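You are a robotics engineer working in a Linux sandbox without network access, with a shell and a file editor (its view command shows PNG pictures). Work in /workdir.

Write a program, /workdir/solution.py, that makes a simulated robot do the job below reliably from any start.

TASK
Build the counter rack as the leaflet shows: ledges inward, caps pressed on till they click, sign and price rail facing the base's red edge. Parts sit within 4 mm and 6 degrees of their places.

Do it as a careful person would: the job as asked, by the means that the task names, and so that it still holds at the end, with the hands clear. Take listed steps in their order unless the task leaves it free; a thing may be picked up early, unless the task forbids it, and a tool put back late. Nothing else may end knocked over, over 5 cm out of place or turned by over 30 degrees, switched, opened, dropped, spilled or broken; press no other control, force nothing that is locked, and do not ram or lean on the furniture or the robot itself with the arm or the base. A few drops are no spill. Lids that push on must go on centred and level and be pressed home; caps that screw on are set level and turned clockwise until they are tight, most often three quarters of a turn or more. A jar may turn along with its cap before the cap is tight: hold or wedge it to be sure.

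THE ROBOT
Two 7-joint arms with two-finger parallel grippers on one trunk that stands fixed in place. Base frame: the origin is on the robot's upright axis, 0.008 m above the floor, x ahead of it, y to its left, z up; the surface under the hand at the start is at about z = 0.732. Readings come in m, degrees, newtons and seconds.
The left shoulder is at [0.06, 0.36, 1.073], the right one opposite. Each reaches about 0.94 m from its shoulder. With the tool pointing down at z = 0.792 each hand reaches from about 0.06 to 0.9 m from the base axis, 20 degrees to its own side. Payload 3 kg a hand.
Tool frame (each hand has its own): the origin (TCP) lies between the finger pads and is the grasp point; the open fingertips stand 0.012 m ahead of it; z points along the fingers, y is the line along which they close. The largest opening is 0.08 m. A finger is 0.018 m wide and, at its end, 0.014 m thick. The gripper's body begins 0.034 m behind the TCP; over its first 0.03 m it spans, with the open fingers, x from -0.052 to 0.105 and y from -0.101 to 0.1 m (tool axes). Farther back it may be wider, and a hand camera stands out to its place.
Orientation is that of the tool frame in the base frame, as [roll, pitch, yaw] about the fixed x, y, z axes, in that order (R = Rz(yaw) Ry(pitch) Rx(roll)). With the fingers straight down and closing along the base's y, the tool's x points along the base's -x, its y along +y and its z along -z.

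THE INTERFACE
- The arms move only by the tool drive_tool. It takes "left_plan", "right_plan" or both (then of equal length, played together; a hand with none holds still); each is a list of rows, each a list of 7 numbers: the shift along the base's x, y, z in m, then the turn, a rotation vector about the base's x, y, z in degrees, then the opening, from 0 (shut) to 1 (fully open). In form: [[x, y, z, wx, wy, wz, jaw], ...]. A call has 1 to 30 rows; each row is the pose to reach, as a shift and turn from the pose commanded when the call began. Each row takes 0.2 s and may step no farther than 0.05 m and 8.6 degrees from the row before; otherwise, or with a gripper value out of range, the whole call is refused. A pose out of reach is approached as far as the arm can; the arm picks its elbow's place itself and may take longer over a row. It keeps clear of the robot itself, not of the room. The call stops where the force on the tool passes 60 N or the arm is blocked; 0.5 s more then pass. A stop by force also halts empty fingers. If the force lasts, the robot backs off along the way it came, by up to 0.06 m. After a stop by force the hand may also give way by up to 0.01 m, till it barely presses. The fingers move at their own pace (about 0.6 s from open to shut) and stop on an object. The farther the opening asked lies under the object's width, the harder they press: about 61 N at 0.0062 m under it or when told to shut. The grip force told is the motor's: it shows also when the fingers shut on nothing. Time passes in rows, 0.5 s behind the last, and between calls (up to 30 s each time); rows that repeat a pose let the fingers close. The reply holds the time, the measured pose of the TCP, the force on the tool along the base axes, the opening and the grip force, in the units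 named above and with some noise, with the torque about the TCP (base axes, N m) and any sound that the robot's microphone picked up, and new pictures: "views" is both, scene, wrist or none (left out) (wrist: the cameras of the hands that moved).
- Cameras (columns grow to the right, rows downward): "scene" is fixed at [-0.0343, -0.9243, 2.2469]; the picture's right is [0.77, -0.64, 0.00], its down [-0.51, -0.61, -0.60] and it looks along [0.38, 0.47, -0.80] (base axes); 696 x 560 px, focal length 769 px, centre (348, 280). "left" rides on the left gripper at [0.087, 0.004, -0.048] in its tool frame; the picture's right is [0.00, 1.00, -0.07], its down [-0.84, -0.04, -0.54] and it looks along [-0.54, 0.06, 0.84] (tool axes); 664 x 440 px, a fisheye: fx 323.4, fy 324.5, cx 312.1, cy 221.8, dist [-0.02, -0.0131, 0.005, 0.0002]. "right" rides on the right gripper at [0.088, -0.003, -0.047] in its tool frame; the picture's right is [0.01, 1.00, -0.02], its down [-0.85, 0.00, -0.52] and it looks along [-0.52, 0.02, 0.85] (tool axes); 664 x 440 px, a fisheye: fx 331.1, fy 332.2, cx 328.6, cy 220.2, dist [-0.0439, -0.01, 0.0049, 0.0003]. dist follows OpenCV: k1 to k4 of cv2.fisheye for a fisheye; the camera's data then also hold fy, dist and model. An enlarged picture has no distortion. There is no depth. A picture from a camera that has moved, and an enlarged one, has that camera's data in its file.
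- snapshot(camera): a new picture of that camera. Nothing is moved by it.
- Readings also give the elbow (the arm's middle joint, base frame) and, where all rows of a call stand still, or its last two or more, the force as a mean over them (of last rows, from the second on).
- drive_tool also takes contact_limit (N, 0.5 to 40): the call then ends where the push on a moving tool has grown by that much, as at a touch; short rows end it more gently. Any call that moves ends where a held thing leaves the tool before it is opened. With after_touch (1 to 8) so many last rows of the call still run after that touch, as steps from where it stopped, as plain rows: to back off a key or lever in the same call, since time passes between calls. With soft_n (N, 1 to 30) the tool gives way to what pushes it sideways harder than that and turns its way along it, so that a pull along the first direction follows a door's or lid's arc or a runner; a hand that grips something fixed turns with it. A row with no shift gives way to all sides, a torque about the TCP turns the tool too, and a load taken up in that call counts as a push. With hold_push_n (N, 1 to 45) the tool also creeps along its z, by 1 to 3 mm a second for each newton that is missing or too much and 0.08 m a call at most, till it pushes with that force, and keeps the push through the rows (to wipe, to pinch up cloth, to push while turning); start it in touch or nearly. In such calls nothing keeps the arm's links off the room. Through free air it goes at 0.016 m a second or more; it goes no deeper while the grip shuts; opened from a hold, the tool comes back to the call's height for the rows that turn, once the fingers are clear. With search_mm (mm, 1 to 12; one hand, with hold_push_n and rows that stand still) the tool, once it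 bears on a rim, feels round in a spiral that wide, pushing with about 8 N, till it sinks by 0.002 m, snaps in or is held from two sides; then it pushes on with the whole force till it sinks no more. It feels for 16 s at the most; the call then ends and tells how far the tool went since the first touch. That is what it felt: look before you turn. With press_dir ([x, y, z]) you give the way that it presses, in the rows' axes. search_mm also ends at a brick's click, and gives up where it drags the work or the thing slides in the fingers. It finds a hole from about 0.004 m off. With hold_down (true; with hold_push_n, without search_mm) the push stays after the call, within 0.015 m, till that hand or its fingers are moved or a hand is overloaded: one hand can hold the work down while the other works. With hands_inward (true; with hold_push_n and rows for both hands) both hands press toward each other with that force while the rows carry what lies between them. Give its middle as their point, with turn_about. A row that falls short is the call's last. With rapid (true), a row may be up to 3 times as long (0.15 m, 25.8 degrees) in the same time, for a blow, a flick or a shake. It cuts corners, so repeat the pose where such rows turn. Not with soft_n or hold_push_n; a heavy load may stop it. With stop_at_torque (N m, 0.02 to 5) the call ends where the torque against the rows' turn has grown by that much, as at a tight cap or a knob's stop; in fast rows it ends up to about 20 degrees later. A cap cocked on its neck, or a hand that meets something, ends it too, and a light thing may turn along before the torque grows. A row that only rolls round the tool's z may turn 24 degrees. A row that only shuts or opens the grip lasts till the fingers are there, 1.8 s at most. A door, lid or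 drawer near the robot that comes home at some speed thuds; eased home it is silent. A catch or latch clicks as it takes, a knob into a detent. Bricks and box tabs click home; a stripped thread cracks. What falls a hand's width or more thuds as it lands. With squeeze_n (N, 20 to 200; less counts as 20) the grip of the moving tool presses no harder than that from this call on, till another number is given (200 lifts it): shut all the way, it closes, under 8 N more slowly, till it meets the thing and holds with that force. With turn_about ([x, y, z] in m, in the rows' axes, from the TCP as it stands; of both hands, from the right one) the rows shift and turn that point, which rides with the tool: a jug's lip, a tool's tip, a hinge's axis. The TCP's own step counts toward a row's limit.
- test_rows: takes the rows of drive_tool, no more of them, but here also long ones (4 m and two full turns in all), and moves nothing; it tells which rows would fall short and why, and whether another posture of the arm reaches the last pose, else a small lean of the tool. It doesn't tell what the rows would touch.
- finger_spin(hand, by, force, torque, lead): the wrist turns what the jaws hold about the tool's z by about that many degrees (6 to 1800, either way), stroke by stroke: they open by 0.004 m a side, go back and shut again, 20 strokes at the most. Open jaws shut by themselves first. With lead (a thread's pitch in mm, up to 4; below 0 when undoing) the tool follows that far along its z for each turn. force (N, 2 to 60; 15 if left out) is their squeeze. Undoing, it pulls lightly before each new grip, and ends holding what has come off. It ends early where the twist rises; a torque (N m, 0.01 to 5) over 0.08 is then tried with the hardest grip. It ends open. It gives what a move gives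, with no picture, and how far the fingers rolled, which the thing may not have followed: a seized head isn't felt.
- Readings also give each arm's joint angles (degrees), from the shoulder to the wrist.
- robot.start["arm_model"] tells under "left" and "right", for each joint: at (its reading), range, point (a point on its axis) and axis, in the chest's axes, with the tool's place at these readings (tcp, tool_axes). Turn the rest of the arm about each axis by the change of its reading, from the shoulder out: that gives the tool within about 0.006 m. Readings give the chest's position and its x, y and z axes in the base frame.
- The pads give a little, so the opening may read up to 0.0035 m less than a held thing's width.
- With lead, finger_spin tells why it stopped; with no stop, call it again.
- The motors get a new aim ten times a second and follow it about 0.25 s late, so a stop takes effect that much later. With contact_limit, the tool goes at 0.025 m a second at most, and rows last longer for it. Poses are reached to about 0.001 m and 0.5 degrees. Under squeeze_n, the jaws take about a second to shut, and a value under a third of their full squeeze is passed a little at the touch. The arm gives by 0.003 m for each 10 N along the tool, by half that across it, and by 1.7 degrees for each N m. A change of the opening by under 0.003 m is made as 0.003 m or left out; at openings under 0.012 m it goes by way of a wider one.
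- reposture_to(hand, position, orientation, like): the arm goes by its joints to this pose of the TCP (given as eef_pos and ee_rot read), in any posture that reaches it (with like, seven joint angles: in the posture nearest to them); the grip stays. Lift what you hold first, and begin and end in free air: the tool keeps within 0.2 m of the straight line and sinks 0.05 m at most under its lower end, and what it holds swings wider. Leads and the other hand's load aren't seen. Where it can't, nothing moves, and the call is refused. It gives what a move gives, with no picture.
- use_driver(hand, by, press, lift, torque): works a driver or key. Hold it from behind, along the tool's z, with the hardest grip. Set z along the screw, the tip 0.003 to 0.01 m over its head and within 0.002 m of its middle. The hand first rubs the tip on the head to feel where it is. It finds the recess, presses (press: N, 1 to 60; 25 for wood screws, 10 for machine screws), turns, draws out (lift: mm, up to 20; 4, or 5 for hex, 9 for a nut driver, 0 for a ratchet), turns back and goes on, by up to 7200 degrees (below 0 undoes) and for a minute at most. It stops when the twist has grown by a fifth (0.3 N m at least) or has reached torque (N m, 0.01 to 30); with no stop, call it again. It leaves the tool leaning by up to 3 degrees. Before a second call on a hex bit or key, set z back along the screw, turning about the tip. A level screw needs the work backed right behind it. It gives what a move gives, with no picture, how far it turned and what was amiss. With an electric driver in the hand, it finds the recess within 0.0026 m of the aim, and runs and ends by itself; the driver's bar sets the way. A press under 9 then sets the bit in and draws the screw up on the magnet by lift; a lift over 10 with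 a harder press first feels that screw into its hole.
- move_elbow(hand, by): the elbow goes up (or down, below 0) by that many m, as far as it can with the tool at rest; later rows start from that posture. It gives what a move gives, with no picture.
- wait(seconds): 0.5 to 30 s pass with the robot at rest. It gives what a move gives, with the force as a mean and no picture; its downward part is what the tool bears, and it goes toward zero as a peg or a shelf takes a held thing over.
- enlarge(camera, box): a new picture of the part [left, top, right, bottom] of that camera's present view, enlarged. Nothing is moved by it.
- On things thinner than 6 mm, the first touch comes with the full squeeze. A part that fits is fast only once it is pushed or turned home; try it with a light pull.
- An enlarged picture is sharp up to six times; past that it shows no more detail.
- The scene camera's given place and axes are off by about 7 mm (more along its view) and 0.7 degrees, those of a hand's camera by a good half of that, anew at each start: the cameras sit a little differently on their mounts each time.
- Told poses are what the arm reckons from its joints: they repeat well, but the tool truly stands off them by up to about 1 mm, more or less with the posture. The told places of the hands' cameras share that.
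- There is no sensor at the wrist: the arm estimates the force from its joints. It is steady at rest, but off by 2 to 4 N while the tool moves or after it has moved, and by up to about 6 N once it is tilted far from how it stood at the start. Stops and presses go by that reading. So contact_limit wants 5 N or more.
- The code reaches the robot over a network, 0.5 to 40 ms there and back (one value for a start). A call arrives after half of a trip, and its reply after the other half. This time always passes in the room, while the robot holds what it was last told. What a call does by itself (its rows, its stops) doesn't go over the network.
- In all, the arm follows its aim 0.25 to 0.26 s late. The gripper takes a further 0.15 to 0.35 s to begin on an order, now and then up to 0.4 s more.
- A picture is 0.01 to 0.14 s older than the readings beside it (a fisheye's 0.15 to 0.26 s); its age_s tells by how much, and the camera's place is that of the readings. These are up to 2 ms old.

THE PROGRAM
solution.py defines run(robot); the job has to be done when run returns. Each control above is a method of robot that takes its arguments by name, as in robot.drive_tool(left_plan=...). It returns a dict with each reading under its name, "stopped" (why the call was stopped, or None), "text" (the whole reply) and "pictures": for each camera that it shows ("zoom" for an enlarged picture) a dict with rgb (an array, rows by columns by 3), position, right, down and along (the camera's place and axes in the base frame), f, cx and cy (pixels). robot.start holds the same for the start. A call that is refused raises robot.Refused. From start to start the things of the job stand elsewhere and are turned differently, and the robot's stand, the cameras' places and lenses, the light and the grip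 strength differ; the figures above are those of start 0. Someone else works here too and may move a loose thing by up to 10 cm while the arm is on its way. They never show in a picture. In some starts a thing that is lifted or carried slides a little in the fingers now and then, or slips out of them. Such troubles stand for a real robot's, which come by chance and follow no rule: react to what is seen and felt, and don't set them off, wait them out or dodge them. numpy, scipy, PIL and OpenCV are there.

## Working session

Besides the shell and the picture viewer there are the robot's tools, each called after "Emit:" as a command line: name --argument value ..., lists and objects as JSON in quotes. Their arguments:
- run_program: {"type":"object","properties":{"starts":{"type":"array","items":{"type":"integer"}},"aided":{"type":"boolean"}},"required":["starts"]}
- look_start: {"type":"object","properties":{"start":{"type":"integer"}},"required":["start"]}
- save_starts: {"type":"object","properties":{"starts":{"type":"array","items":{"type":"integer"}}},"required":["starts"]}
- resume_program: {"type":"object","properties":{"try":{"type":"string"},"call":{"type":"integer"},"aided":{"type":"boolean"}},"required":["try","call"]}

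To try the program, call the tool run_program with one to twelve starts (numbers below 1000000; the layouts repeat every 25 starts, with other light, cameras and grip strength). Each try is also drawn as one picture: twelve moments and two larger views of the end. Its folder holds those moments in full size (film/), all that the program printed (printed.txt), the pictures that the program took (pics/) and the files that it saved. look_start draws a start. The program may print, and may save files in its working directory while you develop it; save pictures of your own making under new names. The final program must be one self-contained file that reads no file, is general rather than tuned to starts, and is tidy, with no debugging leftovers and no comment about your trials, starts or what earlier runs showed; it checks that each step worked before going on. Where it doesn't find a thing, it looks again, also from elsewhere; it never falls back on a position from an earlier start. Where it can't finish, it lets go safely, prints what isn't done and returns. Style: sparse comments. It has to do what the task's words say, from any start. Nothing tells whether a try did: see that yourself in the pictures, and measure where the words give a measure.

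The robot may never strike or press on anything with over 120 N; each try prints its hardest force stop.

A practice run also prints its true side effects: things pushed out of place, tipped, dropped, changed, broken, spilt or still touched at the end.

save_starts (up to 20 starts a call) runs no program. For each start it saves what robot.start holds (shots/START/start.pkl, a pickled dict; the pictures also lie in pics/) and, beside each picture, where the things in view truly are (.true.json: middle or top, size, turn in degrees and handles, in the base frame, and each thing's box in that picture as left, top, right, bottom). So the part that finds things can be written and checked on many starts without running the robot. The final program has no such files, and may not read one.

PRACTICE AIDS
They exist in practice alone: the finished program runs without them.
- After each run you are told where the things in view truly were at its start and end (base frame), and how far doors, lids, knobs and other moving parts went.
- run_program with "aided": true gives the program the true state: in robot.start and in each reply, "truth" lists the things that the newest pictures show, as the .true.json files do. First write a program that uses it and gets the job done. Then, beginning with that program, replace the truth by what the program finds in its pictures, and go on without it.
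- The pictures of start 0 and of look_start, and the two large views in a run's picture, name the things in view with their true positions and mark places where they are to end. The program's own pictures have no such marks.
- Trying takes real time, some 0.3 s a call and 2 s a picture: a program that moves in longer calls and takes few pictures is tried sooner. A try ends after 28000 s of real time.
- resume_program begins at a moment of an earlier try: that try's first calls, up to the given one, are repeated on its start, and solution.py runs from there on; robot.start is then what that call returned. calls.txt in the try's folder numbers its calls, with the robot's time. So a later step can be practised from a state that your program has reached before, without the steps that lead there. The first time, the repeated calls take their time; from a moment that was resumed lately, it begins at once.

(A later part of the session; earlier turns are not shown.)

```bash
cd /workdir && cat src/c_find.py src/c_fine.py src/c_hunt.py
```

```text
# ---------------------------------------------------------------- finding things

def ramp(value, none, full):
    return np.clip((value - none) / (full - none), 0, 1)


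def tint_map(view, tint):
    """How well each pixel has the tint, from 0 to 255."""
    if tint not in view.cache:
        colour = log_colour(cv2.GaussianBlur(view.rgb, (0, 0), 0.7))
        red, blue, light = np.moveaxis(colour, -1, 0)
        wood = wood_colour(colour[::6, ::6])
        neutral = ramp(np.abs(red), 0.35, 0.2) * ramp(np.abs(blue), 0.45, 0.28)
        view.cache[tint] = np.uint8(255 * {
            "red": lambda: ramp(red, 0.55, 0.8) * ramp(blue / (np.abs(red) + 0.01), -0.75, -0.5),
            "orange": lambda: ramp(red - wood[0], 0.12, 0.3) * ramp(blue, -0.5, -0.8),
            "yellow": lambda: ramp(blue - max(wood[1], -1.2), -0.2, -0.55) * ramp(red, 0.7, 0.5),
            "green": lambda: ramp(red, -0.15, -0.5) * ramp(blue, 0.1, -0.1),
            "blue": lambda: ramp(blue - red, 0.2, 0.55) * ramp(blue, 0.05, 0.2),
            "black": lambda: neutral * ramp(light - wood[2], -0.25, -0.55),
            "pale": lambda: neutral * ramp(light - wood[2], -0.4, -0.05),
            "brown": lambda: ramp(red - blue, 0.2, 0.35) * ramp(red - blue, 1.9, 1.6),
        }[tint]())
        if tint in ("green", "yellow"):
            view.cache[tint] = cv2.dilate(view.cache[tint], np.ones((int(view.f[0] / 200) * 2 + 1,) * 2))
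    return view.cache[tint]


def tint_field(chart, views, z, tint):
    """The share of the views that show the tint at each place of a level."""
    laid = [chart.draw(view, z, tint_map(view, tint)) for view in views]
    return sum(image * valid / 255 for image, valid in laid) / np.maximum(sum(valid * 1.0 for _, valid in laid), 1)


def edge_field(chart, views, z):
    """Edges that the views agree on at a level, as complex numbers with twice their normal's angle."""
    total, count = 0, 0
    for view in views:
        sigma = 0.4 * chart.step * view.f[0] / max(view.eye[2] - z, 0.1)
        image, valid = chart.draw(view, z, cv2.GaussianBlur(toned(view) / np.float32(100), (0, 0), sigma))
        dx, dy = cv2.Sobel(image, -1, 0, 1), cv2.Sobel(image, -1, 1, 0)
        edges = ((dx + 1j * dy) ** 2).sum(-1)
        valid = ndimage.binary_erosion(valid)
        total, count = total + valid * edges / (np.abs(edges) + 90 ** 2), count + valid * 1.0
    return ndimage.gaussian_filter(total / np.maximum(count, min(len(views), 2)), 0.6)


def rectangles(chart, views, z, size, tint, count):
    """The likeliest places of a level rectangle with this tint."""
    member, edges = tint_field(chart, views, z, tint), edge_field(chart, views, z)
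    if min(size) > 0.04:
        member = member * ramp(ndimage.uniform_filter(np.abs(edges), 5), 0.2, 0.0)
    half = np.array(size) / 2
    spread = [np.linspace(-k, k, int(np.clip(k / (4 * MM), 1, 7)) * 2 + 1)[1::2] for k in half]
    core = np.array(list(itertools.product(spread[0], spread[1][::3])))
    sides = [[(k, side * half[1]) for k in spread[0]] for side in (-1, 1)]
    sides += [[(side * half[0], k) for k in spread[1]] for side in (-1, 1)]
    weights = np.repeat(np.sqrt(half) * (-1, 1), 2) / (2 * np.sqrt(half).sum())
    cells = np.argwhere(ndimage.maximum_filter(member, 3 + int(min(half) / chart.step)) > 0.35)
    cells = cells[(cells % (1 + (min(size) > 0.04)) == 0).all(1)]
    score, best = np.zeros(len(cells)), np.zeros(len(cells))

    def read(field, points, angle):
        offsets = np.round(np.array(points) @ turn(EZ, angle)[:2, :2].T / chart.step).astype(int)
        return field.take((cells @ (chart.shape[1], 1))[:, None] + offsets @ (chart.shape[1], 1), mode="clip").mean(1)

    for angle in np.arange(0, 180, np.degrees(1.5 * chart.step / max(half))):
        outline = sum(w * read(edges, side, angle) for w, side in zip(weights, sides))
        value = (0.1 + (outline * np.exp(-2j * np.radians(angle))).real) * read(member, core, angle) ** 2
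        best[value > score], score = angle, np.maximum(score, value)
    found = []
    while len(found) < count and score.max(initial=0) > 0.03:
        k = np.argmax(score)
        T = upright(*chart.place(cells[k, ::-1]), 0, best[k])
        found.append(T)
        score[np.all(np.abs((cells - cells[k]) * chart.step @ T[:2, :2]) < half + 6 * MM, axis=1)] = 0
    return found


def print_vote(view, thing, others):
    line = thing.world(np.linspace((-60, -2, thing.kind.print_at), (60, -2, thing.kind.print_at), 80) * MM)
    front, seen = unit(line[40] - view.eye) @ thing.pose[:3, 1], in_sight(view, line, others)
    if seen.sum() <= 40 or abs(front) < 0.25:
        return 0.0
    shade = np.log(sample(view.rgb, view.project(line[seen]))[:, 1] + 12.0)
    return front if np.median(np.abs(shade[2:] - shade[:-2])) > 0.05 else -front


def hollow_vote(view, cap, others):
    inward = unit(cap.centre - view.eye) @ cap.pose[:3, 2]
    end = cap.world([np.array([x, y, 16 * (inward < 0)]) * MM for x, y in itertools.product(range(-7, 8), repeat=2)])
    if abs(inward) < 0.3 or not in_sight(view, end, others).all():
        return 0.0
    dark, light = np.percentile(sample(toned(view), view.project(end)).mean(1), (5, 95))
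    return inward * (2 * ramp(light / dark, 1.08, 1.26) - 1)


def faces_right(views, thing, others=()):
    """False if the views show the thing's print, or a cap's hollow, on the side that should be plain."""
    vote = {CAP: hollow_vote, RAIL: print_vote, SIGN: print_vote}.get(thing.kind)
    return not vote or sum(vote(view, thing, [other for other in others if other is not thing]) for view in views) >= 0


def best_views(views, thing, others=(), count=5):
    """The views that show most of the thing."""
    points = thing.world(thing.kind.skin[::len(thing.kind.skin) // 40])
    others = [other for other in others if other is not thing]
    worth = [in_sight(v, points, others).mean() ** 2 * v.f[0] / np.linalg.norm(v.eye - thing.centre) for v in views]
    return [views[k] for k in np.argsort(worth)[::-1][:count] if worth[k] > 0]


def overlap(a, b):
    if np.linalg.norm(a.centre - b.centre) > a.radius + b.radius:
        return False
    return (b.kind.gaps(b.local(a.world(a.kind.skin))) < 1.5 * MM).mean() > 0.25


def best_fit(views, guesses, freedom=LEVEL, others=(), slack=4 * MM, about=None):
    """Fits each guess; returns the support of the one with most evidence for it, and that one."""
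    for guess in guesses:
        fit_pose(views, guess, freedom, others, slack, about)
    total, count = np.transpose([edges_found(views, [guess], others) for guess in guesses])
    k = np.argmax(total - 0.55 * count)
    return total[k] / (count[k] + 0.5), guesses[k]


def locate(chart, views, kind, scale, level, count=1, others=(), least=0.55):
    """Up to `count` things of a kind that stand upright on a level."""
    main = kind.pieces[0] * scale
    size, rest = np.ptp(main, axis=0)[:2], shift(*-main.mean(0)[:2], level)
    yaws = QUARTERS[::1 if np.ptp(size) < MM else 2]
    found, tries = [], 0
    for T in rectangles(chart, views, level + main[:, 2].max(), size, kind.tint, count + 20):
        known = [*others, *found]
        guesses = [Thing(kind, T @ turn(EZ, yaw) @ rest, scale) for yaw in yaws[:len(yaws) // len(kind.symmetries)]]
        if any(overlap(guesses[0], other) for other in known):
            continue
        near = best_views(views, guesses[0], known)
        guesses = [guess for guess in guesses if faces_right(views, guess, known)] or guesses
        jogged = [guess.moved(T @ shift(x * MM, y * MM) @ inv(T) @ guess.pose) for guess in guesses
                  for x, y in ((7, 0), (-7, 0), (0, 4), (0, -4))]
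        worth, thing = best_fit(near, guesses, others=known)
        if worth < 0.75:
            worth, thing = best_fit(near, [thing, *jogged], others=known)
        if worth > least and faces_right(views, thing, known) and not any(overlap(thing, other) for other in known):
            found.append(thing)
        else: print('rejected',kind.name,round(worth,2),T[:2,3])
        tries += 1
        if len(found) == count or tries > count + 5:
            break
    return found


def size_up(views, base, level):
    """Fits the base's place and the scale that all parts share."""
    for slack in (10 * MM, 2 * MM):
        T, scale = upright(*base.pose[:2, 3], level, yaw_of(base.pose)), base.scale

        def arrange(x):
            base.pose, base.scale = T @ twist([x[0], x[1], 0, 0, 0, x[2]]), scale + x[3]

        fit(best_views(views, base, count=8), [base], arrange, (0.01, 0.01, 0.1, 0.05), slack=slack)


def find_leaflet(views, base):
    """The leaflet's board behind the base, from the near edge of its paper."""
    level = base.pose[2, 3]
    chart = Chart((base.corners[:, 0].max() + 0.01, -0.6), (1.15, 0.6), 2 * MM)
    paper = ndimage.binary_closing(tint_field(chart, views, level + 8 * MM, "pale") > 0.55, iterations=2)
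    labels, _ = ndimage.label(ndimage.binary_opening(paper, iterations=2))
    patch = chart.xy[labels == 1 + np.argmax(np.bincount(labels.ravel(), minlength=2)[1:])]
    if len(patch) < 1500:
        return []
    outline = cv2.approxPolyDP(cv2.convexHull(np.float32(patch)), 5 * MM, True)[:, 0]
    edge = max(outline - np.roll(outline, -1, 0), key=lambda d: d[1])
    frame = upright(0, 0, level, np.degrees(np.arctan2(-edge[0], edge[1])))
    x, y = (patch @ frame[:2, :2]).T
    y = y[x < x.min() + 0.03]
    foot = frame @ shift(x.min() - 4 * MM, (y.min() + y.max()) / 2)
    return [Thing(LEAFLET, foot @ turn(EY, 20), np.array([1, np.ptp(y) / 0.41, 1]))]


def find_bench(views, level, things):
    """The bench top with its near, left and right sides."""
    chart = Chart((0.36, -0.9), (0.85, 0.9), 3 * MM)
    edges = edge_field(chart, views, level)
    used = np.concatenate([thing.corners[:, :2] for thing in things])

    def side(yaw):
        normal = turn(EZ, yaw)[:2, 0]
        start = (used @ normal).max() + 3 * MM
        bins = np.clip((chart.xy @ normal - start) / chart.step + 1, 0, 130).astype(int)
        strength = ndimage.mean((edges * np.exp(-2j * np.radians(yaw))).real, bins, np.arange(1, bins.max() - 1))
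        strength[np.bincount(bins.ravel())[1:-2] < 120] = 0
        return strength.max(), [*normal, start + chart.step * np.argmax(strength > 0.75 * strength.max())]

    yaw = max(np.arange(168, 192, 0.4), key=lambda yaw: side(yaw)[0])
    return Bench(level, [side(yaw + k)[1] for k in (0, 90, -90)])


# ---------------------------------------------------------------- calibration

def wooden(view, image):
    """Where a laid-out picture has the colour of the bench."""
    wood = wood_colour(log_colour(view.rgb[::6, ::6]))
    colour = log_colour(cv2.GaussianBlur(image, (0, 0), 1.5))
    return np.all(np.abs(colour - wood) < (0.18, 0.18 + 0.3 * abs(wood[1]), 0.8), axis=-1)


def grain(chart, view, z, things):
    """The bench's grain at even contrast, and where it shows."""
    image, valid = chart.draw(view, z)
    valid = np.uint8(valid & wooden(view, image))
    for thing in things:
        rays = thing.corners - view.eye
        shadow = view.eye + rays * (z - view.eye[2]) / np.minimum(rays[:, 2:], -0.02)
        cv2.fillConvexPoly(valid, cv2.convexHull(np.int32(chart.pixel(shadow))), 0)
    valid = np.float32(cv2.erode(valid, np.ones((11, 11), np.uint8)))

    def blur(a, sigma):
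        return cv2.GaussianBlur(a * valid, (0, 0), sigma) / (cv2.GaussianBlur(valid, (0, 0), sigma) + 1e-4)

    grey = np.log(np.float32(image) @ np.float32([0.3, 0.5, 0.2]) + 10)
    fine = blur(grey, 1.0) - blur(grey, 4)
    return np.int8(np.clip(25 * valid * fine / np.sqrt(blur(fine ** 2, 7) + 1e-5), -127, 127).round()), valid > 0


def match_grain(chart, a, b, reach, half=20):
    """Patches of one laid-out picture found in another: both places and a weight matrix."""
    image_a, image_b = np.float32(a[0]), np.float32(b[0])
    both = cv2.blur(np.float32(a[1] & b[1]), (2 * half + 1,) * 2)
    r = half + reach
    found = []
    for v, u in itertools.product(*(range(r, n - r, 3 * half // 2) for n in chart.shape)):
        if both[v, u] < 0.7:
            continue
        patch = image_a[v - half:v + half + 1, u - half:u + half + 1]
        score = cv2.matchTemplate(image_b[v - r:v + r + 1, u - r:u + r + 1], patch, cv2.TM_CCOEFF_NORMED)
        _, best, _, (i, j) = cv2.minMaxLoc(score)
        if best < 0.65 or not (0 < i < 2 * reach and 0 < j < 2 * reach):
            continue
        s = score[j - 1:j + 2, i - 1:i + 2].astype(float)
        cross = (s[2, 2] + s[0, 0] - s[0, 2] - s[2, 0]) / 4
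        curve = -np.array([[s[1, 0] + s[1, 2] - 2 * best, cross], [cross, s[0, 1] + s[2, 1] - 2 * best]])
        values, axes = np.linalg.eigh(curve)
        if values[0] < 0.002:
            continue
        fine = np.linalg.solve(curve, [(s[1, 2] - s[1, 0]) / 2, (s[2, 1] - s[0, 1]) / 2])
        weight = (axes * np.minimum(values / 0.15, 1) ** 0.6).T[:, ::-1]
        found.append((chart.place([(u, v), fine + (u + i - reach, v + j - reach)]), weight))
    return found


class Calibration:
    """Camera mounts, joint offsets and bench height that make the bench's grain agree between views."""

    PRIOR = np.tile([4 * MM] * 3 + [np.radians(0.4)] * 3 + [np.radians(0.035)] * 7, len(HANDS))

    def __init__(self, level):
        self.values = np.append(0 * self.PRIOR, level)

    @property
    def level(self):
        return self.values[-1]

    def errors(self, hand):
        own = self.values[:-1].reshape(len(HANDS), -1)[HANDS.index(hand)]
        return twist(own[:6]), own[6:]

    def improve(self, views, chart, reach, spread, things=()):
        laid = [grain(chart, view, self.level, things) for view in views]
        found = [(pair, *match) for pair in itertools.combinations(range(len(views)), 2)
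                 for match in match_grain(chart, laid[pair[0]], laid[pair[1]], reach)]
        if len(found) < 10 * len(views):
            raise Trouble("the bench shows too little grain to check the cameras by")
        seen_by, places, weights = (np.array(k) for k in zip(*found))
        cameras = np.array([view.pose for view in views])[seen_by]
        rays = np.insert(places, 2, self.level, 2) - cameras[..., :3, 3]
        rays = np.einsum("nkji,nkj->nki", cameras[..., :3, :3], rays)
        known = len(self.values)
        prior = np.concatenate([self.PRIOR, [1], np.tile([0.15 * MM] * 3 + [4e-4] * 3, len(views))])
        x = np.append(self.values, np.zeros(6 * len(views)))
        for width in spread * np.array([20, 10, 6, 3, 2, 1.5, 1, 1, 1]):
            twists = np.zeros((len(views), len(x), 6))
            for k, view in enumerate(views):
                axes, row = view.pose[:3, :3].T, 13 * HANDS.index(view.hand)
                own = np.block([[axes, 0 * axes], [np.cross(view.eye, axes), axes]])
                twists[k, row:row + 13] = np.vstack([own, view.screws])
                twists[k, known + 6 * k:known + 6 * k + 6] = own
            twists[:, known - 1, 2] = -1
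            cameras = np.array([view.pose for view in views])[seen_by]
            d, eyes = np.einsum("nkij,nkj->nki", cameras[..., :3, :3], rays), cameras[..., :3, 3]
            spots = eyes + d * (self.level - eyes[..., 2:]) / d[..., 2:]
            miss = np.einsum("nij,nj->ni", weights, spots[:, 0, :2] - spots[:, 1, :2])
            slopes = np.zeros((len(miss), 2, len(views), 6))
            for k, sign in enumerate((1, -1)):
                along = np.concatenate([weights, -weights @ (d[:, k, :2] / d[:, k, 2:])[..., None]], axis=2)
                slopes[np.arange(len(miss)), :, seen_by[:, k]] = sign * np.dstack(
                    [along, np.cross(spots[:, k, None], along)])
            trust = np.repeat(1 / (width + (miss ** 2).sum(1) / (4 * width)), 2)
            slopes = trust[:, None] * slopes.reshape(len(trust), -1) @ np.concatenate(twists, axis=1).T
            x -= np.linalg.solve(slopes.T @ slopes + np.diag(prior ** -2),
                                 slopes.T @ (trust * miss.ravel()) + x / prior ** 2)
            self.values = x[:known]
            for view, own in zip(views, x[known:].reshape(-1, 6)):
                mount, offsets = self.errors(view.hand)
                view.correct(mount @ twist(own), offsets)


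# ---------------------------------------------------------------- finding things that lie anyhow

class Palette:
    """The colours that the things, the bench and the room beyond it have in this light."""

    SHRINK = 3

    def __init__(self, views, things, bench):
        self.bench, samples = bench, defaultdict(list)
        self.woods = {hand: np.median([wood_colour(log_colour(v.rgb[::6, ::6])) for v in views if v.hand == hand], axis=0)
                      for hand in HANDS}
        for view in views:
            colours, layers = self.colours(view), self.layers(view, things)
            tops = np.max(list(layers.values()), axis=0)
            for name, layer in layers.items():
                samples[name].append(colours[ndimage.binary_erosion(layer == tops)])
        samples = {name: np.concatenate(found) for name, found in samples.items()}
        self.trees = {name: KDTree(found[::len(found) // 600 + 1]) for name, found in samples.items()}

    def colours(self, view):
        small = cv2.resize(view.rgb, None, fx=1 / self.SHRINK, fy=1 / self.SHRINK, interpolation=cv2.INTER_AREA)
        return (log_colour(small) - self.woods[view.hand]) / (0.04, 0.05, 0.4)

    def layers(self, view, things):
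        """For each kind, a shrunk picture of how high it stands where it should show."""
        shape = np.int32(np.round(view.size[::-1] / self.SHRINK))
        ground = view.on_level(self.SHRINK * np.stack(np.indices(shape)[::-1], axis=-1) + 1, self.bench.level)
        on_bench = (self.bench.margin(ground) > 6 * MM) & (ground[..., 0] < 1.05)
        layers = defaultdict(lambda: np.zeros(shape), bench=on_bench * MM, room=~on_bench * MM)
        pieces = [(thing.kind.name, thing.world(piece)) for thing in things for piece in thing.kind.pieces]
        for name, piece in sorted(pieces, key=lambda k: k[1][:, 2].max()):
            if np.any((piece - view.eye) @ view.pose[:3, 2] > 0.01):
                uv = np.clip((view.project(piece) - 1) / self.SHRINK, -1e4, 1e4)
                cv2.fillConvexPoly(layers[name], cv2.convexHull(np.int32(uv.round())), piece[:, 2].max())
        return layers

    def likeness(self, name, colours):
        return (self.trees[name].query(colours, [4], eps=0.3, distance_upper_bound=9)[0][..., 0] + 0.4) ** -3

    def votes(self, view, kind, things):
        """For each pixel: whether it looks more like the kind than like what should show there, and that one's height."""
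        colours, layers = self.colours(view), self.layers(view, [*things, *view.blockers])
        tops = np.max(list(layers.values()), axis=0)
        wanted, expected = self.likeness(kind.name, colours), np.full(tops.shape, 0.008)
        for name, layer in layers.items():
            near = ndimage.binary_dilation(layer, iterations=2)
            expected[near] = np.maximum(expected[near], self.likeness(name, colours[near]))
        return cv2.resize(np.float32(np.dstack([(wanted - expected) / (wanted + expected), tops])), view.size)


class Haze:
    """How much the views speak for a thing of a kind, besides the known ones, at each point over the bench."""

    def __init__(self, palette, chart, views, kind, known):
        self.step, self.level = chart.step, palette.bench.level
        self.low = np.append(chart.low, self.level - chart.step)
        levels = self.low[2] + np.arange(0, 0.27, chart.step)
        total, count = np.zeros((2, len(levels), *chart.shape), np.float32)
        for view in views:
            votes = palette.votes(view, kind, known)
            for k, z in enumerate(levels):
                laid, valid = chart.draw(view, z, votes)
                vote, top = laid[..., 0], laid[..., 1]
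                valid &= (vote > 0) | (top < z)
                total[k] += valid * np.minimum(vote, 2 * vote)
                count[k] += valid
        inner = np.moveaxis((total - 1) / (count + 1), 0, 2)[1:-1, 1:-1, 1:-1]
        self.field = np.pad(inner, 1, constant_values=-2)

    def at(self, points):
        cells = np.clip(np.rint((points - self.low) / self.step).astype(int), 0, np.array(self.field.shape) - 1)
        return self.field[cells[..., 0], cells[..., 1], cells[..., 2]]

    def depth(self, thing):
        return self.at(thing.world(0.95 * thing.kind.skin + 0.05 * thing.kind.centre)).mean()

    def guesses(self, kind, scale, count):
        """Unlike poses in which the thing lies deepest in the haze, found by trial and error."""
        dice = np.random.default_rng(0)
        points = 0.95 * scale * (dice.choice(kind.skin, 70) - kind.centre)
        cells = np.argwhere(self.field > min(0.5 * self.field.max(), self.field.max() - 0.1))
        places = self.low + self.step * dice.choice(cells, (250, 1))
        attitudes = np.tile(np.eye(3), (250, 1, 1, 1))
        for spread in np.geomspace(2, 0.03, 22):
            turns = Rotation.from_rotvec(spread * dice.normal(size=(30, 3)) * dice.random((30, 3))).as_matrix()
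            shifts = dice.normal(size=(30, 3)) * dice.random((30, 1)) * (2 * MM + 0.3 * min(spread, 0.5) * kind.radius)
            places = np.hstack([places, places + shifts])
            attitudes = np.hstack([attitudes, attitudes @ turns])
            worth = self.at(places[:, :, None] + points @ attitudes.swapaxes(2, 3)).mean(2)
            best = np.arange(len(worth))[:, None], worth.argmax(1)[:, None]
            places, attitudes = places[best], attitudes[best]
        found = []
        for k in np.argsort(-worth.max(1)):
            guess = Thing(kind, pose(attitudes[k, 0], places[k, 0]) @ pose(at=-scale * kind.centre), scale)
            if len(found) < count and all(np.abs(guess.corners - other.corners).max() > 0.012 for other in found):
                found.append(guess)
        return found


def lookalikes(thing):
    """The poses in which the thing fills much the same space."""
    if thing.kind is CAP:
        return [thing.turned(EX, roll) for roll in QUARTERS] + [thing.turned(EY, pitch) for pitch in (90, 270)]
    yaws = QUARTERS if thing.kind is POST else (0, 180)
    return [thing.turned(EX, roll).turned(EZ, yaw) for roll in (0, 180) for yaw in yaws]


def at_rest(thing, level):
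    """The poses in which the thing would lie flat in much the same place: on the level, if it is that low."""
    found = []
    axes = thing.pose[:3, :3].T
    heading = min(axes, key=lambda axis: abs(axis[2])) if thing.kind is CAP else thing.kind.length @ axes
    for rest, yaw in itertools.product(thing.kind.resting_poses(), QUARTERS if thing.kind is CAP else (0, 180)):
        T = upright(*thing.middle[:2], level, yaw + np.degrees(np.arctan2(heading[1], heading[0])))
        guess = thing.moved(T @ pose(rest[:3, :3], rest[:3, 3] * thing.scale))
        above = thing.centre[2] - guess.centre[2]
        found.append(guess.moved(raised(guess.pose, above * (above > 7 * MM))))
    return found


ANYHOW = (5, 5, 5, 15, 15, 15)


def hunt(haze, views, thing, known, hints=()):
    """The likeliest pose of a thing in the haze, and how well the views bear it out."""
    kind = thing.kind
    guesses = haze.guesses(kind, thing.scale, 8)
    guesses += [hint for hint in map(thing.moved, hints) if haze.depth(hint) > haze.depth(guesses[0]) - 0.5]
    views = best_views(views, guesses[0], known)
    _, best = best_fit(views, guesses, ANYHOW, known, 6 * MM)
    for _ in range(2):
        rolled = [best.turned(kind.length, roll) for roll in (-40, -20, 20, 40)]
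        slid = [best.moved(best.pose @ pose(at=by * MM * kind.length)) for by in (-14, -7, 7, 14)]
        _, best = best_fit(views, [*lookalikes(best), *rolled, *slid, *at_rest(best, haze.level)], ANYHOW, known)
    guesses = lookalikes(best)
    worth, best = best_fit(views, [guess for guess in guesses if faces_right(views, guess, known)] or guesses, ANYHOW, known)
    print('   hunt',kind.name,'%.2f %.2f'%(worth,haze.depth(best)),best.centre,round(tilt_of(best.pose)),'low %.1f'%(1e3*(best.corners[:,2].min()-haze.level)))
    return worth * (haze.depth(best) > -0.3), best
```

```bash
cd /workdir && cat src/d_arm.py src/e_plan.py
```

```text
# ---------------------------------------------------------------- arms

DOWN = pose(np.diag([-1.0, 1.0, -1.0]))
Posture = namedtuple("Posture", "elbow wrist spare_reach roll bend spin forearm")


def tool_pose(at, yaw=0.0, pitch=0.0, roll=0.0):
    """Fingers down and the camera toward the robot at zero; pitch lifts the camera's side."""
    return upright(*at, yaw) @ DOWN @ turn(EY, pitch) @ turn(EX, roll)


def lean_and_yaw(T):
    axis = np.cross(-EZ, T[:3, 2])
    lean = unit(axis) * np.arctan2(np.linalg.norm(axis), -T[2, 2])
    return lean, yaw_of(twist([0, 0, 0, *-lean]) @ T @ DOWN)


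def fingers(tool, width):
    return [Thing(FINGER, tool @ turn(EZ, side) @ shift(y=width / 2)) for side in (0, 180)]


def drive_arms(robot, plans, **options):
    """Plays each arm's poses as rows; returns why the arms stopped short, or None."""
    for row in range(0, max(map(len, plans.values())), 30):
        parts = {arm: poses[row:row + 30] for arm, poses in plans.items()}
        reply = robot.drive_tool(**{f"{arm.hand}_plan": arm.rows(part) for arm, part in parts.items()}, **options)
        stopped = reply["stopped"] or ("out of reach" if "out of reach" in reply["text"] else None)
        for arm, part in parts.items():
            arm.read(reply)
            arm.aim = arm.pose if stopped else part[-1]
            arm.check_hold()
        if stopped:
            return stopped
    return None


class Arm:
    def __init__(self, robot, hand):
        self.robot, self.hand = robot, hand
        start = robot.start
        model = start["arm_model"][hand]
        chest = pose(np.transpose(start["chest axes"]), start["chest position"])
        self.points, self.axes = apply(chest, model["point"]), np.array(model["axis"]) @ chest[:3, :3].T
        self.rest, self.spin_range = np.array(model["at"]), model["range"][6]
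        self.offsets, self.misses, self.balks = np.zeros(7), [], 0
        self.held, self.grip, self.heard, self.lookout = None, np.eye(4), "", None
        self.read(start)
        self.aim, self.jaw = self.pose, self.width
        self.shoulder, elbow, wrist = self.points[[0, 3, 5]]
        self.upper, self.fore = np.linalg.norm(elbow - self.shoulder), np.linalg.norm(wrist - elbow)
        self.droop = np.arccos(abs(unit(wrist - elbow) @ self.axes[4]))
        wrist = apply(inv(self.pose), wrist)
        self.crank, self.neck = np.hypot(*wrist[:2]), -wrist[2]
        self.sense = np.sign(self.axes[6] @ self.pose[:3, 2])
        self.side = np.sign(self.shoulder[1])
        self.lens = View(start["pictures"][hand])
        self.bracket = inv(self.pose) @ self.lens.told
        self.tune(np.eye(4), np.zeros(7))

    def tune(self, mount, offsets):
        self.mount, self.offsets = mount, offsets
        self.body = Kind("hand", hand_pieces(self.camera))

    def read(self, reply):
        def own(name):
            return np.array(reply[f"{self.hand}_{name}"], float)

        told = pose(Rotation.from_euler("xyz", own("ee_rot"), degrees=True).as_matrix(), own("eef_pos"))
        self.force, self.width = own("contact_force"), float(own("gripper_width"))
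        T, self.screws = np.eye(4), np.zeros((7, 6))
        for k, angle in enumerate(own("joint angles") - self.rest):
            axis = T[:3, :3] @ self.axes[k]
            self.screws[k] = *np.cross(apply(T, self.points[k]), axis), *axis
            T = T @ pose(at=self.points[k]) @ turn(self.axes[k], angle) @ pose(at=-self.points[k])
        self.told, self.reply = told, reply
        self.heard += reply["text"]
        if self.held:
            self.held.pose = self.pose @ self.grip

    def check_hold(self):
        if self.held and self.width < MM:
            thing, self.held = self.held, None
            thing.lost = True
            raise Trouble(f"a {thing.kind.name} slipped out of the fingers")

    @property
    def pose(self):
        return twist(self.offsets @ self.screws) @ self.told

    @property
    def camera(self):
        return self.bracket @ self.mount

    def posture(self, poses):
        """How the arm stands for each pose, with the elbow up."""
        poses = np.reshape(poses, (-1, 4, 4))
        z = poses[:, :3, 2]
        flange = poses[:, :3, 3] - self.neck * z
        forearm, bend = unit(unit(flange - self.shoulder) - 0.5 * EZ), 180
        for _ in range(4):
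            back = -unit(forearm - (forearm * z).sum(1, keepdims=True) * z)
            wrist = flange + self.crank * back
            span = np.linalg.norm(wrist - self.shoulder, axis=1, keepdims=True)
            out = (wrist - self.shoulder) / span
            up = unit(EZ - out[:, 2:] * out)
            rise = np.arccos(np.clip((self.fore ** 2 + span ** 2 - self.upper ** 2) / (2 * self.fore * span), -1, 1))
            elbow = wrist - self.fore * (np.cos(rise) * out - np.sin(rise) * up)
            forearm = np.cos(rise + self.droop) * out - np.sin(rise + self.droop) * up
            bend = np.minimum(bend, np.degrees(np.arctan2(-(forearm * back).sum(1), (forearm * z).sum(1))))
        x = poses[:, :3, 0]
        spin = self.sense * np.degrees(np.arctan2((np.cross(back, x) * z).sum(1), (back * x).sum(1)))
        roll = np.degrees(np.arccos(np.clip((np.cross(z, back) * np.cross(up, out)).sum(1), -1, 1)))
        middle, spare = np.mean(self.spin_range), self.upper + self.fore - span[:, 0]
        return Posture(elbow, wrist, spare, roll, bend, middle + wrap(spin - middle), forearm)

    def strain(self, poses):
        """0 for a comfortable pose, 1 at the limit of what the arm can do."""
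        _, _, spare, roll, bend, spin, _ = self.posture(poses)
        room = np.minimum(spin - self.spin_range[0], self.spin_range[1] - spin)
        return np.max([0 * spare, (0.04 - spare) / 0.034, (spare - 0.38) / 0.06, (roll - 100) / 35,
                       (28 - bend) / 22, (bend - 120) / 35, (28 - room) / 20], axis=0)

    def between(self, A, B, step, angle, eased=False):
        """Poses from A (left out) to B, turning the way round that the last joint allows."""
        (lean_a, yaw_a), (lean_b, yaw_b) = lean_and_yaw(A), lean_and_yaw(B)
        spun = -self.sense * np.diff(self.posture([A, B]).spin)[0]
        yaw = spun + wrap(yaw_b - yaw_a - spun)
        turned = abs(yaw) + np.degrees(np.linalg.norm(lean_b - lean_a))
        n = max(1, int(np.ceil(max(apart(A, B)[0] / step, turned / angle))))
        far = apart(A, B)[0] > 5 * MM or turned > 2
        paces = [0.3, 0.7] + [1] * (n - 2) + [0.6, 0.25] if eased and far else [1] * n
        return [twist([*(A[:3, 3] + k * (B - A)[:3, 3]), *(lean_a + k * (lean_b - lean_a))])
                @ turn(EZ, yaw_a + k * yaw) @ DOWN for k in np.cumsum(paces) / sum(paces)]

    def hand_parts(self, tool, width):
        return [Thing(self.body, tool), *fingers(tool, width)]

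    def limbs(self, tool):
        _, (wrist,), *_, (forearm,) = self.posture(tool)
        hinge = unit(np.cross(tool[:3, 2], wrist - tool[:3, 3]))
        return [Thing(kind, pose(np.column_stack([np.cross(hinge, z), hinge, z]), wrist))
                for kind, z in ((WRIST, tool[:3, 2]), (FOREARM, -forearm))]

    @property
    def parts(self):
        return self.hand_parts(self.pose, self.width) + self.limbs(self.pose)

    def rows(self, poses):
        return np.array([[*(T - self.aim)[:3, 3], *np.degrees(rotvec(T[:3, :3] @ self.aim[:3, :3].T)),
                          np.clip(self.jaw / 0.08, 0, 1)] for T in poses]).tolist()

    def drive(self, poses, **options):
        return drive_arms(self.robot, {self: poses}, **options)

    def go(self, *goals, step=0.035):
        legs = [(A, B) for A, B in zip((self.aim, *goals), goals) if not np.allclose(A, B)]
        stopped = self.drive([T for A, B in legs for T in self.between(A, B, step, 7.5, eased=True)])
        if stopped and np.any(np.greater(apart(self.pose, goals[-1]), (2 * MM, 1))):
            raise Trouble(f"the {self.hand} arm stopped on its way ({stopped})")

    def swing(self, goal):
        """Goes a long way in stages, and brings the elbow back up where it has sagged."""
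        for stage in self.between(self.aim, goal, 0.25, 130):
            self.go(stage)
            if np.linalg.norm(self.posture(self.pose).elbow - self.reply[f"{self.hand}_elbow"]) > 0.035:
                self.read(self.robot.move_elbow(hand=self.hand, by=0.3))
                self.check_hold()

    def reaches(self, goal, step=4 * MM):
        """Feels its way to the goal; False if a touch ends the move short of it."""
        touched = self.drive(self.between(self.aim, goal, step, 2), contact_limit=8)
        return not touched or apart(self.pose, goal)[0] < 2.5 * MM

    def trim(self, within=0.6 * MM):
        """Takes out what the tool, or the far corners of what it holds, stand off their aim."""
        goal = self.aim
        points = self.held.moved(self.grip).corners if self.held else box(0.03, 0.03, 0.0)
        for _ in range(3):
            miss = (np.abs(apply(goal, points) - apply(self.pose, points)) * (1, 1, 0.4)).max()
            if miss < within:
                break
            gain = 1.0 if miss > 1.5 * MM else 0.55
            turned = rotvec(goal[:3, :3] @ self.pose[:3, :3].T)
            step = twist(gain * np.append((goal - self.pose)[:3, 3], turned))
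            if self.drive([pose(step[:3, :3] @ self.aim[:3, :3], self.aim[:3, 3] + step[:3, 3])]):
                return
        self.aim = goal

    def set_jaw(self, width, **options):
        self.jaw = width
        return self.drive([self.aim], **options)

    def open_wide(self):
        if not self.held and self.jaw < 0.08:
            self.set_jaw(0.08)

    @contextlib.contextmanager
    def attempt(self, tool):
        """Remembers the pose if what is tried there fails, so that the next plan differs."""
        try:
            yield
        except Trouble:
            self.misses.append(tool)
            self.balks += 1
            raise

    def take_hold(self, thing, grasp):
        off = inv(self.pose) @ thing.pose @ grasp.tool
        self.held, self.balks = thing, 0
        self.grip = twist(np.append(off[:3, 3], rotvec(off[:3, :3])) * (1, 0, 1, 0, 1, 0)) @ grasp.grip

    def let_go(self):
        self.held = None
        self.set_jaw(opening(max(self.width, 5 * MM)))

    @property
    def hold(self):
        return Grasp(inv(self.grip), self.grip, self.width, 0)

    @property
    def heard_click(self):
        return bool(re.search("heard:.*(snap|click)", self.heard))

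    def stands_at(self, T):
        return T is not None and np.all(np.less(apart(self.aim, T), (0.01, 3)))

    def rest_for(self, seconds=0.5):
        self.read(self.robot.wait(seconds=seconds))
        self.check_hold()

    def viewpoint(self, target, distance, yaw=0.0, pitch=0.0, roll=0.0):
        """Tool pose from which the camera looks at the target."""
        T = tool_pose((0, 0, 0), yaw, pitch, roll)
        return pose(at=target - apply(T @ self.camera, distance * EZ)) @ T

    def look(self, points=None, size=380, margin=15):
        """An enlarged picture round the points, or of the middle of the camera's view."""
        lens = self.lens
        lens.told = self.pose @ self.bracket
        lens.correct(self.mount)
        low, high = lens.c - size / 2, lens.c + size / 2
        if points is not None:
            uv = np.clip(lens.project(points), lens.c - 235, lens.c + 235)
            low, high = uv.min(0) - margin, uv.max(0) + margin
            grow = np.maximum(110 - (high - low), 0) / 2
            low, high = low - grow, high + grow
        low, high = np.clip(low, 0, lens.size - 40), np.clip(high, 40, lens.size)
        reply = self.robot.enlarge(camera=self.hand, box=[int(k) for k in (*low, *high)])
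        self.heard += reply["text"]
        view = View(reply["pictures"]["zoom"], self.hand, self.pose, self.width, self.screws)
        view.correct(self.mount, self.offsets)
        return view


# ---------------------------------------------------------------- planning

AMPLE = 25 * MM
MISSED = 3


class Bench:
    """The top's height, and its sides as rows of outward normal and distance."""

    def __init__(self, level, sides):
        self.level, self.sides = level, np.array(sides)

    def margin(self, points):
        """How far inside the top's edges the points are."""
        return (self.sides[:, 2] - points[..., :2] @ self.sides[:, :2].T).min(-1)


class Room:
    """What a hand and its load have to keep clear of."""

    def __init__(self, things, bench=None):
        cloud = np.concatenate([[-EZ], *(thing.world(thing.kind.skin) for thing in things)])
        self.cloud, self.bench = np.ascontiguousarray(cloud[np.argsort(cloud[:, 2])].T), bench

    def near(self, corners, margin=AMPLE):
        low, high = corners.min(0) - margin, corners.max(0) + margin
        x, y, _ = above = self.cloud[:, np.searchsorted(self.cloud[2], low[2]):]
        return above[:, (x > low[0]) & (x < high[0]) & (y > low[1]) & (y < high[1])].T

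    def gap(self, thing):
        corners = thing.corners
        points = self.near(corners)
        nearest = thing.kind.gaps(thing.local(points)).min() if len(points) else AMPLE
        return min(nearest, corners[:, 2].min() - self.bench.level if self.bench else AMPLE, AMPLE)

    def finger_gap(self, tool, width):
        return min(map(self.gap, fingers(tool, width)))

    def hand_gap(self, arm, tool):
        return min(map(self.gap, [Thing(arm.body, tool), *arm.limbs(tool)]))

    def arm_gap(self, arm, tool):
        """The least gap of the arm and its load; the bench's edge counts as a wall for the load's middle."""
        gap = min(self.hand_gap(arm, tool), self.finger_gap(tool, max(arm.jaw, arm.width)))
        if arm.held:
            load = arm.held.moved(tool @ arm.grip)
            gap = min(gap, self.gap(load), max(self.bench.margin(load.centre), 0) + 7 * MM)
        return gap

    def route(self, arm, start, goal):
        """Corner poses of a short, clear way to the goal, or None."""
        ends = [(T, self.arm_gap(arm, T) - 1.5 * MM) for T in (start, goal)]
        limit = max(1.0, *arm.strain([start, goal]) + 0.02)
        nodes = [start, goal]
        for T, up in itertools.product((start, goal), (0, 0.04, 0.08, 0.12, 0.17, 0.23, 0.3)):
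            inward = unit((arm.shoulder - T[:3, 3]) * (1, 1, 0))
            if not up or T[2, 3] + up < self.bench.level + 0.46:
                nodes += [pose(turn(np.cross(EZ, inward), lean)[:3, :3] @ T[:3, :3], T[:3, 3] + up * EZ + back * inward)
                          for back, lean in ((0, 0), (0.05, 0), (0.14, 0), (0, 25))[not up:]]
        nodes = np.array(nodes)
        marks = np.hstack([nodes[:, :3, 3], 0.2 * nodes[:, :3, 2]])

        @functools.cache
        def clear(i, j, margin):
            poses = arm.between(nodes[i], nodes[j], 0.015, 5)
            return arm.strain(poses).max() <= limit and all(
                self.arm_gap(arm, T) >= min(margin, *(gap + 10 * margin * apart(T, end)[0] for end, gap in ends))
                for T in poses[::3] + poses[1::3] + poses[2::3])

        for margin in (20 * MM, 6 * MM, min(6 * MM, *(gap for _, gap in ends))):
            free = [k < 2 or clear(k, k, margin) for k in range(len(nodes))]
            lengths = np.where(np.outer(free, free), np.linalg.norm(marks[:, None] - marks, axis=2) + 0.02, 0)
            while (before := dijkstra(lengths, indices=0, return_predecessors=True)[1])[1] >= 0:
                legs = [(before[1], 1)]
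                while legs[0][0]:
                    legs.insert(0, (before[legs[0][0]], legs[0][0]))
                blocked = next((leg for leg in legs if not clear(*leg, margin)), None)
                if not blocked:
                    return [nodes[j] for _, j in legs]
                lengths[blocked] = 0
        return None


# tool: where the tool goes, in the thing's frame. grip: the thing in the tool's frame once the pads have squared it.
Grasp = namedtuple("Grasp", "tool grip width cost")


@functools.cache
def grasps_for(kind, scale):
    grasps = []

    def add(x, y, z, yaws, width, pitches, cost=0.0, roll=0):
        for yaw, pitch in itertools.product(yaws, pitches):
            at = np.array([x, y, z]) * MM * scale
            tool, squared = (tool_pose(at, yaw, pitch, k) @ shift(z=-7 * MM) for k in (roll, 0))
            beyond_view = apply(inv(squared), kind.corners * scale)[:, 0].max() > 0.082
            grasps.append(Grasp(tool, inv(squared), width * MM * scale,
                                cost + abs(x + y) / 80 + (abs(pitch) + 3 * abs(roll)) / 40 + 1.5 * beyond_view))

    if kind in (LONG, SHORT):
        spots = range(-96, 97, 12) if kind is LONG else (0, *(side * x for x in range(16, 50, 3) for side in (-1, 1)))
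        for x, (z, cost) in itertools.product(spots, ((14, 0), (19, 0.4), (22, 1), (24, 2))):
            add(x, 0, z, (0, 180), 5, range(-30, 31, 10 if kind is LONG else 5), cost)
    elif kind is POST:
        for z, cost in ((160, 0), (163, 0.3)):
            add(0, 0, z, QUARTERS, 18, range(-45, 46, 5), cost)
        for z in (25, 85):
            add(0, 0, z, QUARTERS, 18, (-120, -90, 90, 120), 8)
    elif kind is BOARD:
        for y in (-20, 0, 20):
            add(0, y, 22, (90, 270), 12, range(-30, 31, 10))
    elif kind is CAP:
        for z, cost in ((8.5, 0), (11, 0.3)):
            add(0, 0, z, QUARTERS, 23.2, range(-50, 51, 5), cost)
    elif kind is BASE:
        for i, j in CORNERS:
            add(70 * i, 115 * j, 27, [-90 * j], 26.6, range(-20, 11, 10))
    else:
        middle, size = (k(kind.pieces[0], axis=0) / MM for k in (np.mean, np.ptp))
        top = middle[2] + size[2] / 2
        for x, roll in itertools.product(range(-70, 71, 14), range(-24, 25, 4)):
            for depth, cost in ((3, 0), (0.5, 1.5)) if roll or kind is RAIL else [(10, 0)]:
                add(x, middle[1], top - depth, (0, 180), size[1], range(-30, 31, 10), cost, roll)
    return grasps


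def square_grasps(kind, scale):
    return [grasp for grasp in grasps_for(kind, scale) if np.allclose(grasp.tool, inv(grasp.grip))]


def lying_grasps(thing):
    """Grasps from above, across a thing that lies in any way."""
    spans, axes, grasps = np.ptp(thing.kind.pieces[0], axis=0), thing.pose[:3, :3].T, []
    for axis in axes[(spans > 0.6 * spans.max()) & (np.abs(axes[:, 2]) < 0.9)]:
        level = unit(np.cross(EZ, axis))
        own = max([*axes, *-axes], key=lambda other: other @ level)
        for across in [level] if own @ level > 0.995 else [level, own]:
            frame = inv(thing.pose) @ pose(np.column_stack([axis, across, np.cross(axis, across)]), thing.centre)
            pieces = [apply(inv(frame), piece * thing.scale) for piece in thing.kind.pieces]
            for x, lift in itertools.product(np.arange(-8, 9) * 12 * MM, (1.1 * MM, 6.2 * MM, 9 * MM)):
                near = [piece for piece in pieces if piece[:, 0].min() - 0.014 < x < piece[:, 0].max() + 0.014]
                if abs(x) > spans.max() * thing.scale / 2 - 5 * MM:
                    continue
                tips = np.concatenate(near)[:, 2].min() + lift
                _, y, z = np.concatenate([piece for piece in near if piece[:, 2].max() > tips - MM] or near).T
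                bite, width = min(z[y < y.min() + MM].max(), z[y > y.max() - MM].max()) - tips, np.ptp(y)
                for yaw, pitch in itertools.product((0, 180), range(-45, 46, 15)):
                    cos, sin = np.abs(turn(EZ, pitch)[:2, 0])
                    at = x, y.min() + width / 2, tips + (5 * cos + 9 * sin) * MM
                    tool = frame @ tool_pose(at, yaw, pitch) @ shift(z=-7 * MM)
                    cost = abs(x) / 0.08 + 2 * sin + (own @ across < 0.98) + crowding(bite - 2 * MM * sin, 1.5 * MM, 9 * MM)
                    if cost < np.inf and width < 0.074:
                        grasps.append(Grasp(tool, inv(tool), width, cost))
    return grasps


def all_grasps(thing):
    return grasps_for(thing.kind, thing.scale) + (lying_grasps(thing) if tilt_of(thing.pose) > 8 else [])


def from_above(grasp):
    """Whether a hand with this grasp can stand the thing upright."""
    return grasp.grip[2, 2] < -0.6 and abs(grasp.grip[1, 2]) < 0.4


def hover(thing, grasp, by):
    """The tool's pose so far above a grasp, in line with the faces that it grips."""
    across = thing.pose[:3, :3] @ grasp.grip[1, :3]
    return pose(at=by * unit(EZ - across[2] * across)) @ thing.pose @ grasp.tool


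def opening(width, wide=False):
    return min(width + (13 if wide else 8) * MM, 0.08)


def crowding(gap, least, enough):
    """What a gap costs: nothing if it is enough, and no end under the least."""
    return np.inf if gap < least else 3 * max(0, (enough - gap) / (enough - least)) ** 2


def filled_in(way, step=12 * MM):
    """Poses all along a way that doesn't turn."""
    return np.concatenate([np.linspace(A, B, int(apart(A, B)[0] / step) + 2) for A, B in zip(way, way[1:])])


def carrying(grasps, way):
    """For each grasp, the tool's poses that bring the thing along a way."""
    return np.array(way)[None] @ inv([grasp.grip for grasp in grasps])[:, None]


class Station:
    """The tool's way to a place for each grasp, and what each grasp costs there."""

    def __init__(self, room, arm, grasps, tools, leeway=0.0):
        self.room, self.arm, self.grasps, self.tools, self.leeway = room, arm, grasps, np.array(tools), leeway
        strain = arm.strain(self.tools).reshape(len(grasps), -1).max(1)
        self.effort = np.where(strain < 0.95 + 30 * leeway, 2 * strain ** 3, np.inf)
        for miss in arm.misses:
            self.shun(miss, MISSED)
        self.crowding = functools.cache(self.crowding)

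    def shun(self, tool, cost):
        """Adds a cost to the grasps that end near this pose."""
        self.effort[np.all(np.abs(self.tools[:, -1] - tool) < (0.2, 0.2, 0.2, 0.015), axis=(1, 2))] += cost

    def crowding(self, k):
        hand, tips = self.room.hand_gap(self.arm, self.tools[k, -1]), AMPLE
        for tool in filled_in(self.tools[k, ::-1]):
            hand = min(hand, self.room.gap(Thing(self.arm.body, tool)))
            tips = min(tips, self.room.finger_gap(tool, opening(self.grasps[k].width)))
            cost = crowding(hand + self.leeway, 1.5 * MM, 8 * MM) + crowding(tips + self.leeway, 0.8 * MM, 3 * MM)
            if cost == np.inf:
                break
        return cost


class Meeting:
    """Where one hand can pass its load to the other, and what each of the taker's grasps costs there."""

    ATTITUDES = Rotation.random(1200, random_state=1).as_matrix()

    def __init__(self, spots, giver, hold, taker, grasps):
        self.giver, self.hold, self.taker, self.grasps = giver, hold, taker, grasps
        self.effort, self.hand = np.zeros(len(grasps)), Room(giver.hand_parts(inv(hold.grip), opening(hold.width)))
        places = np.array([pose(R) for R in self.ATTITUDES])
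        places = np.concatenate([pose(at=spot) @ places for spot, _ in spots])
        cost = np.repeat([cost for _, cost in spots], len(self.ATTITUDES)) + self.unease(giver, places @ inv(hold.grip))
        self.places, self.cost = places[cost < np.inf], cost[cost < np.inf]
        self.crowding = functools.cache(self.crowding)

    @staticmethod
    def unease(arm, tools):
        strain, (_, sideways, upward) = arm.strain(tools), tools[:, :3, 2].T
        return np.where((strain < 0.5) & (upward < 0.15), strain + (1 + upward) ** 2 + 0.5 * (1 + arm.side * sideways), np.inf)

    def ranked(self, grasp):
        cost = self.cost + self.unease(self.taker, self.places @ inv(grasp.grip))
        return [(cost[n], self.places[n]) for n in np.argsort(cost)[:150] if cost[n] < np.inf]

    def crowding(self, k):
        grasp = self.grasps[k]
        taken = Room(self.taker.hand_parts(inv(grasp.grip), grasp.width))
        gaps = []
        for (room, arm, hold), back in itertools.product(((self.hand, self.taker, grasp), (taken, self.giver, self.hold)),
                                                         (0, 0.015, 0.03, 0.05)):
            gaps.append([room.gap(part) for part in arm.hand_parts(inv(hold.grip) @ shift(z=-back), opening(hold.width))])
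            hand, *tips = np.min(gaps, axis=0)
            cost = crowding(hand, 12 * MM, AMPLE) + crowding(min(tips), 1.5 * MM, 20 * MM)
            if cost == np.inf:
                return cost
        return cost + min([cost for cost, _ in self.ranked(grasp)], default=np.inf)


def best_grasp(*stations):
    """Cost and the grasp that serves all the stations best; None if no grasp does."""
    grasps = stations[0].grasps
    floor = sum(station.effort for station in stations) + [grasp.cost for grasp in grasps]
    best = np.inf, None
    for k in np.argsort(floor):
        cost = floor[k]
        if cost >= best[0]:
            break
        for station in stations:
            cost += station.crowding(k) if cost < best[0] else 0
        if cost < best[0]:
            best = cost, grasps[k]
    return best
```

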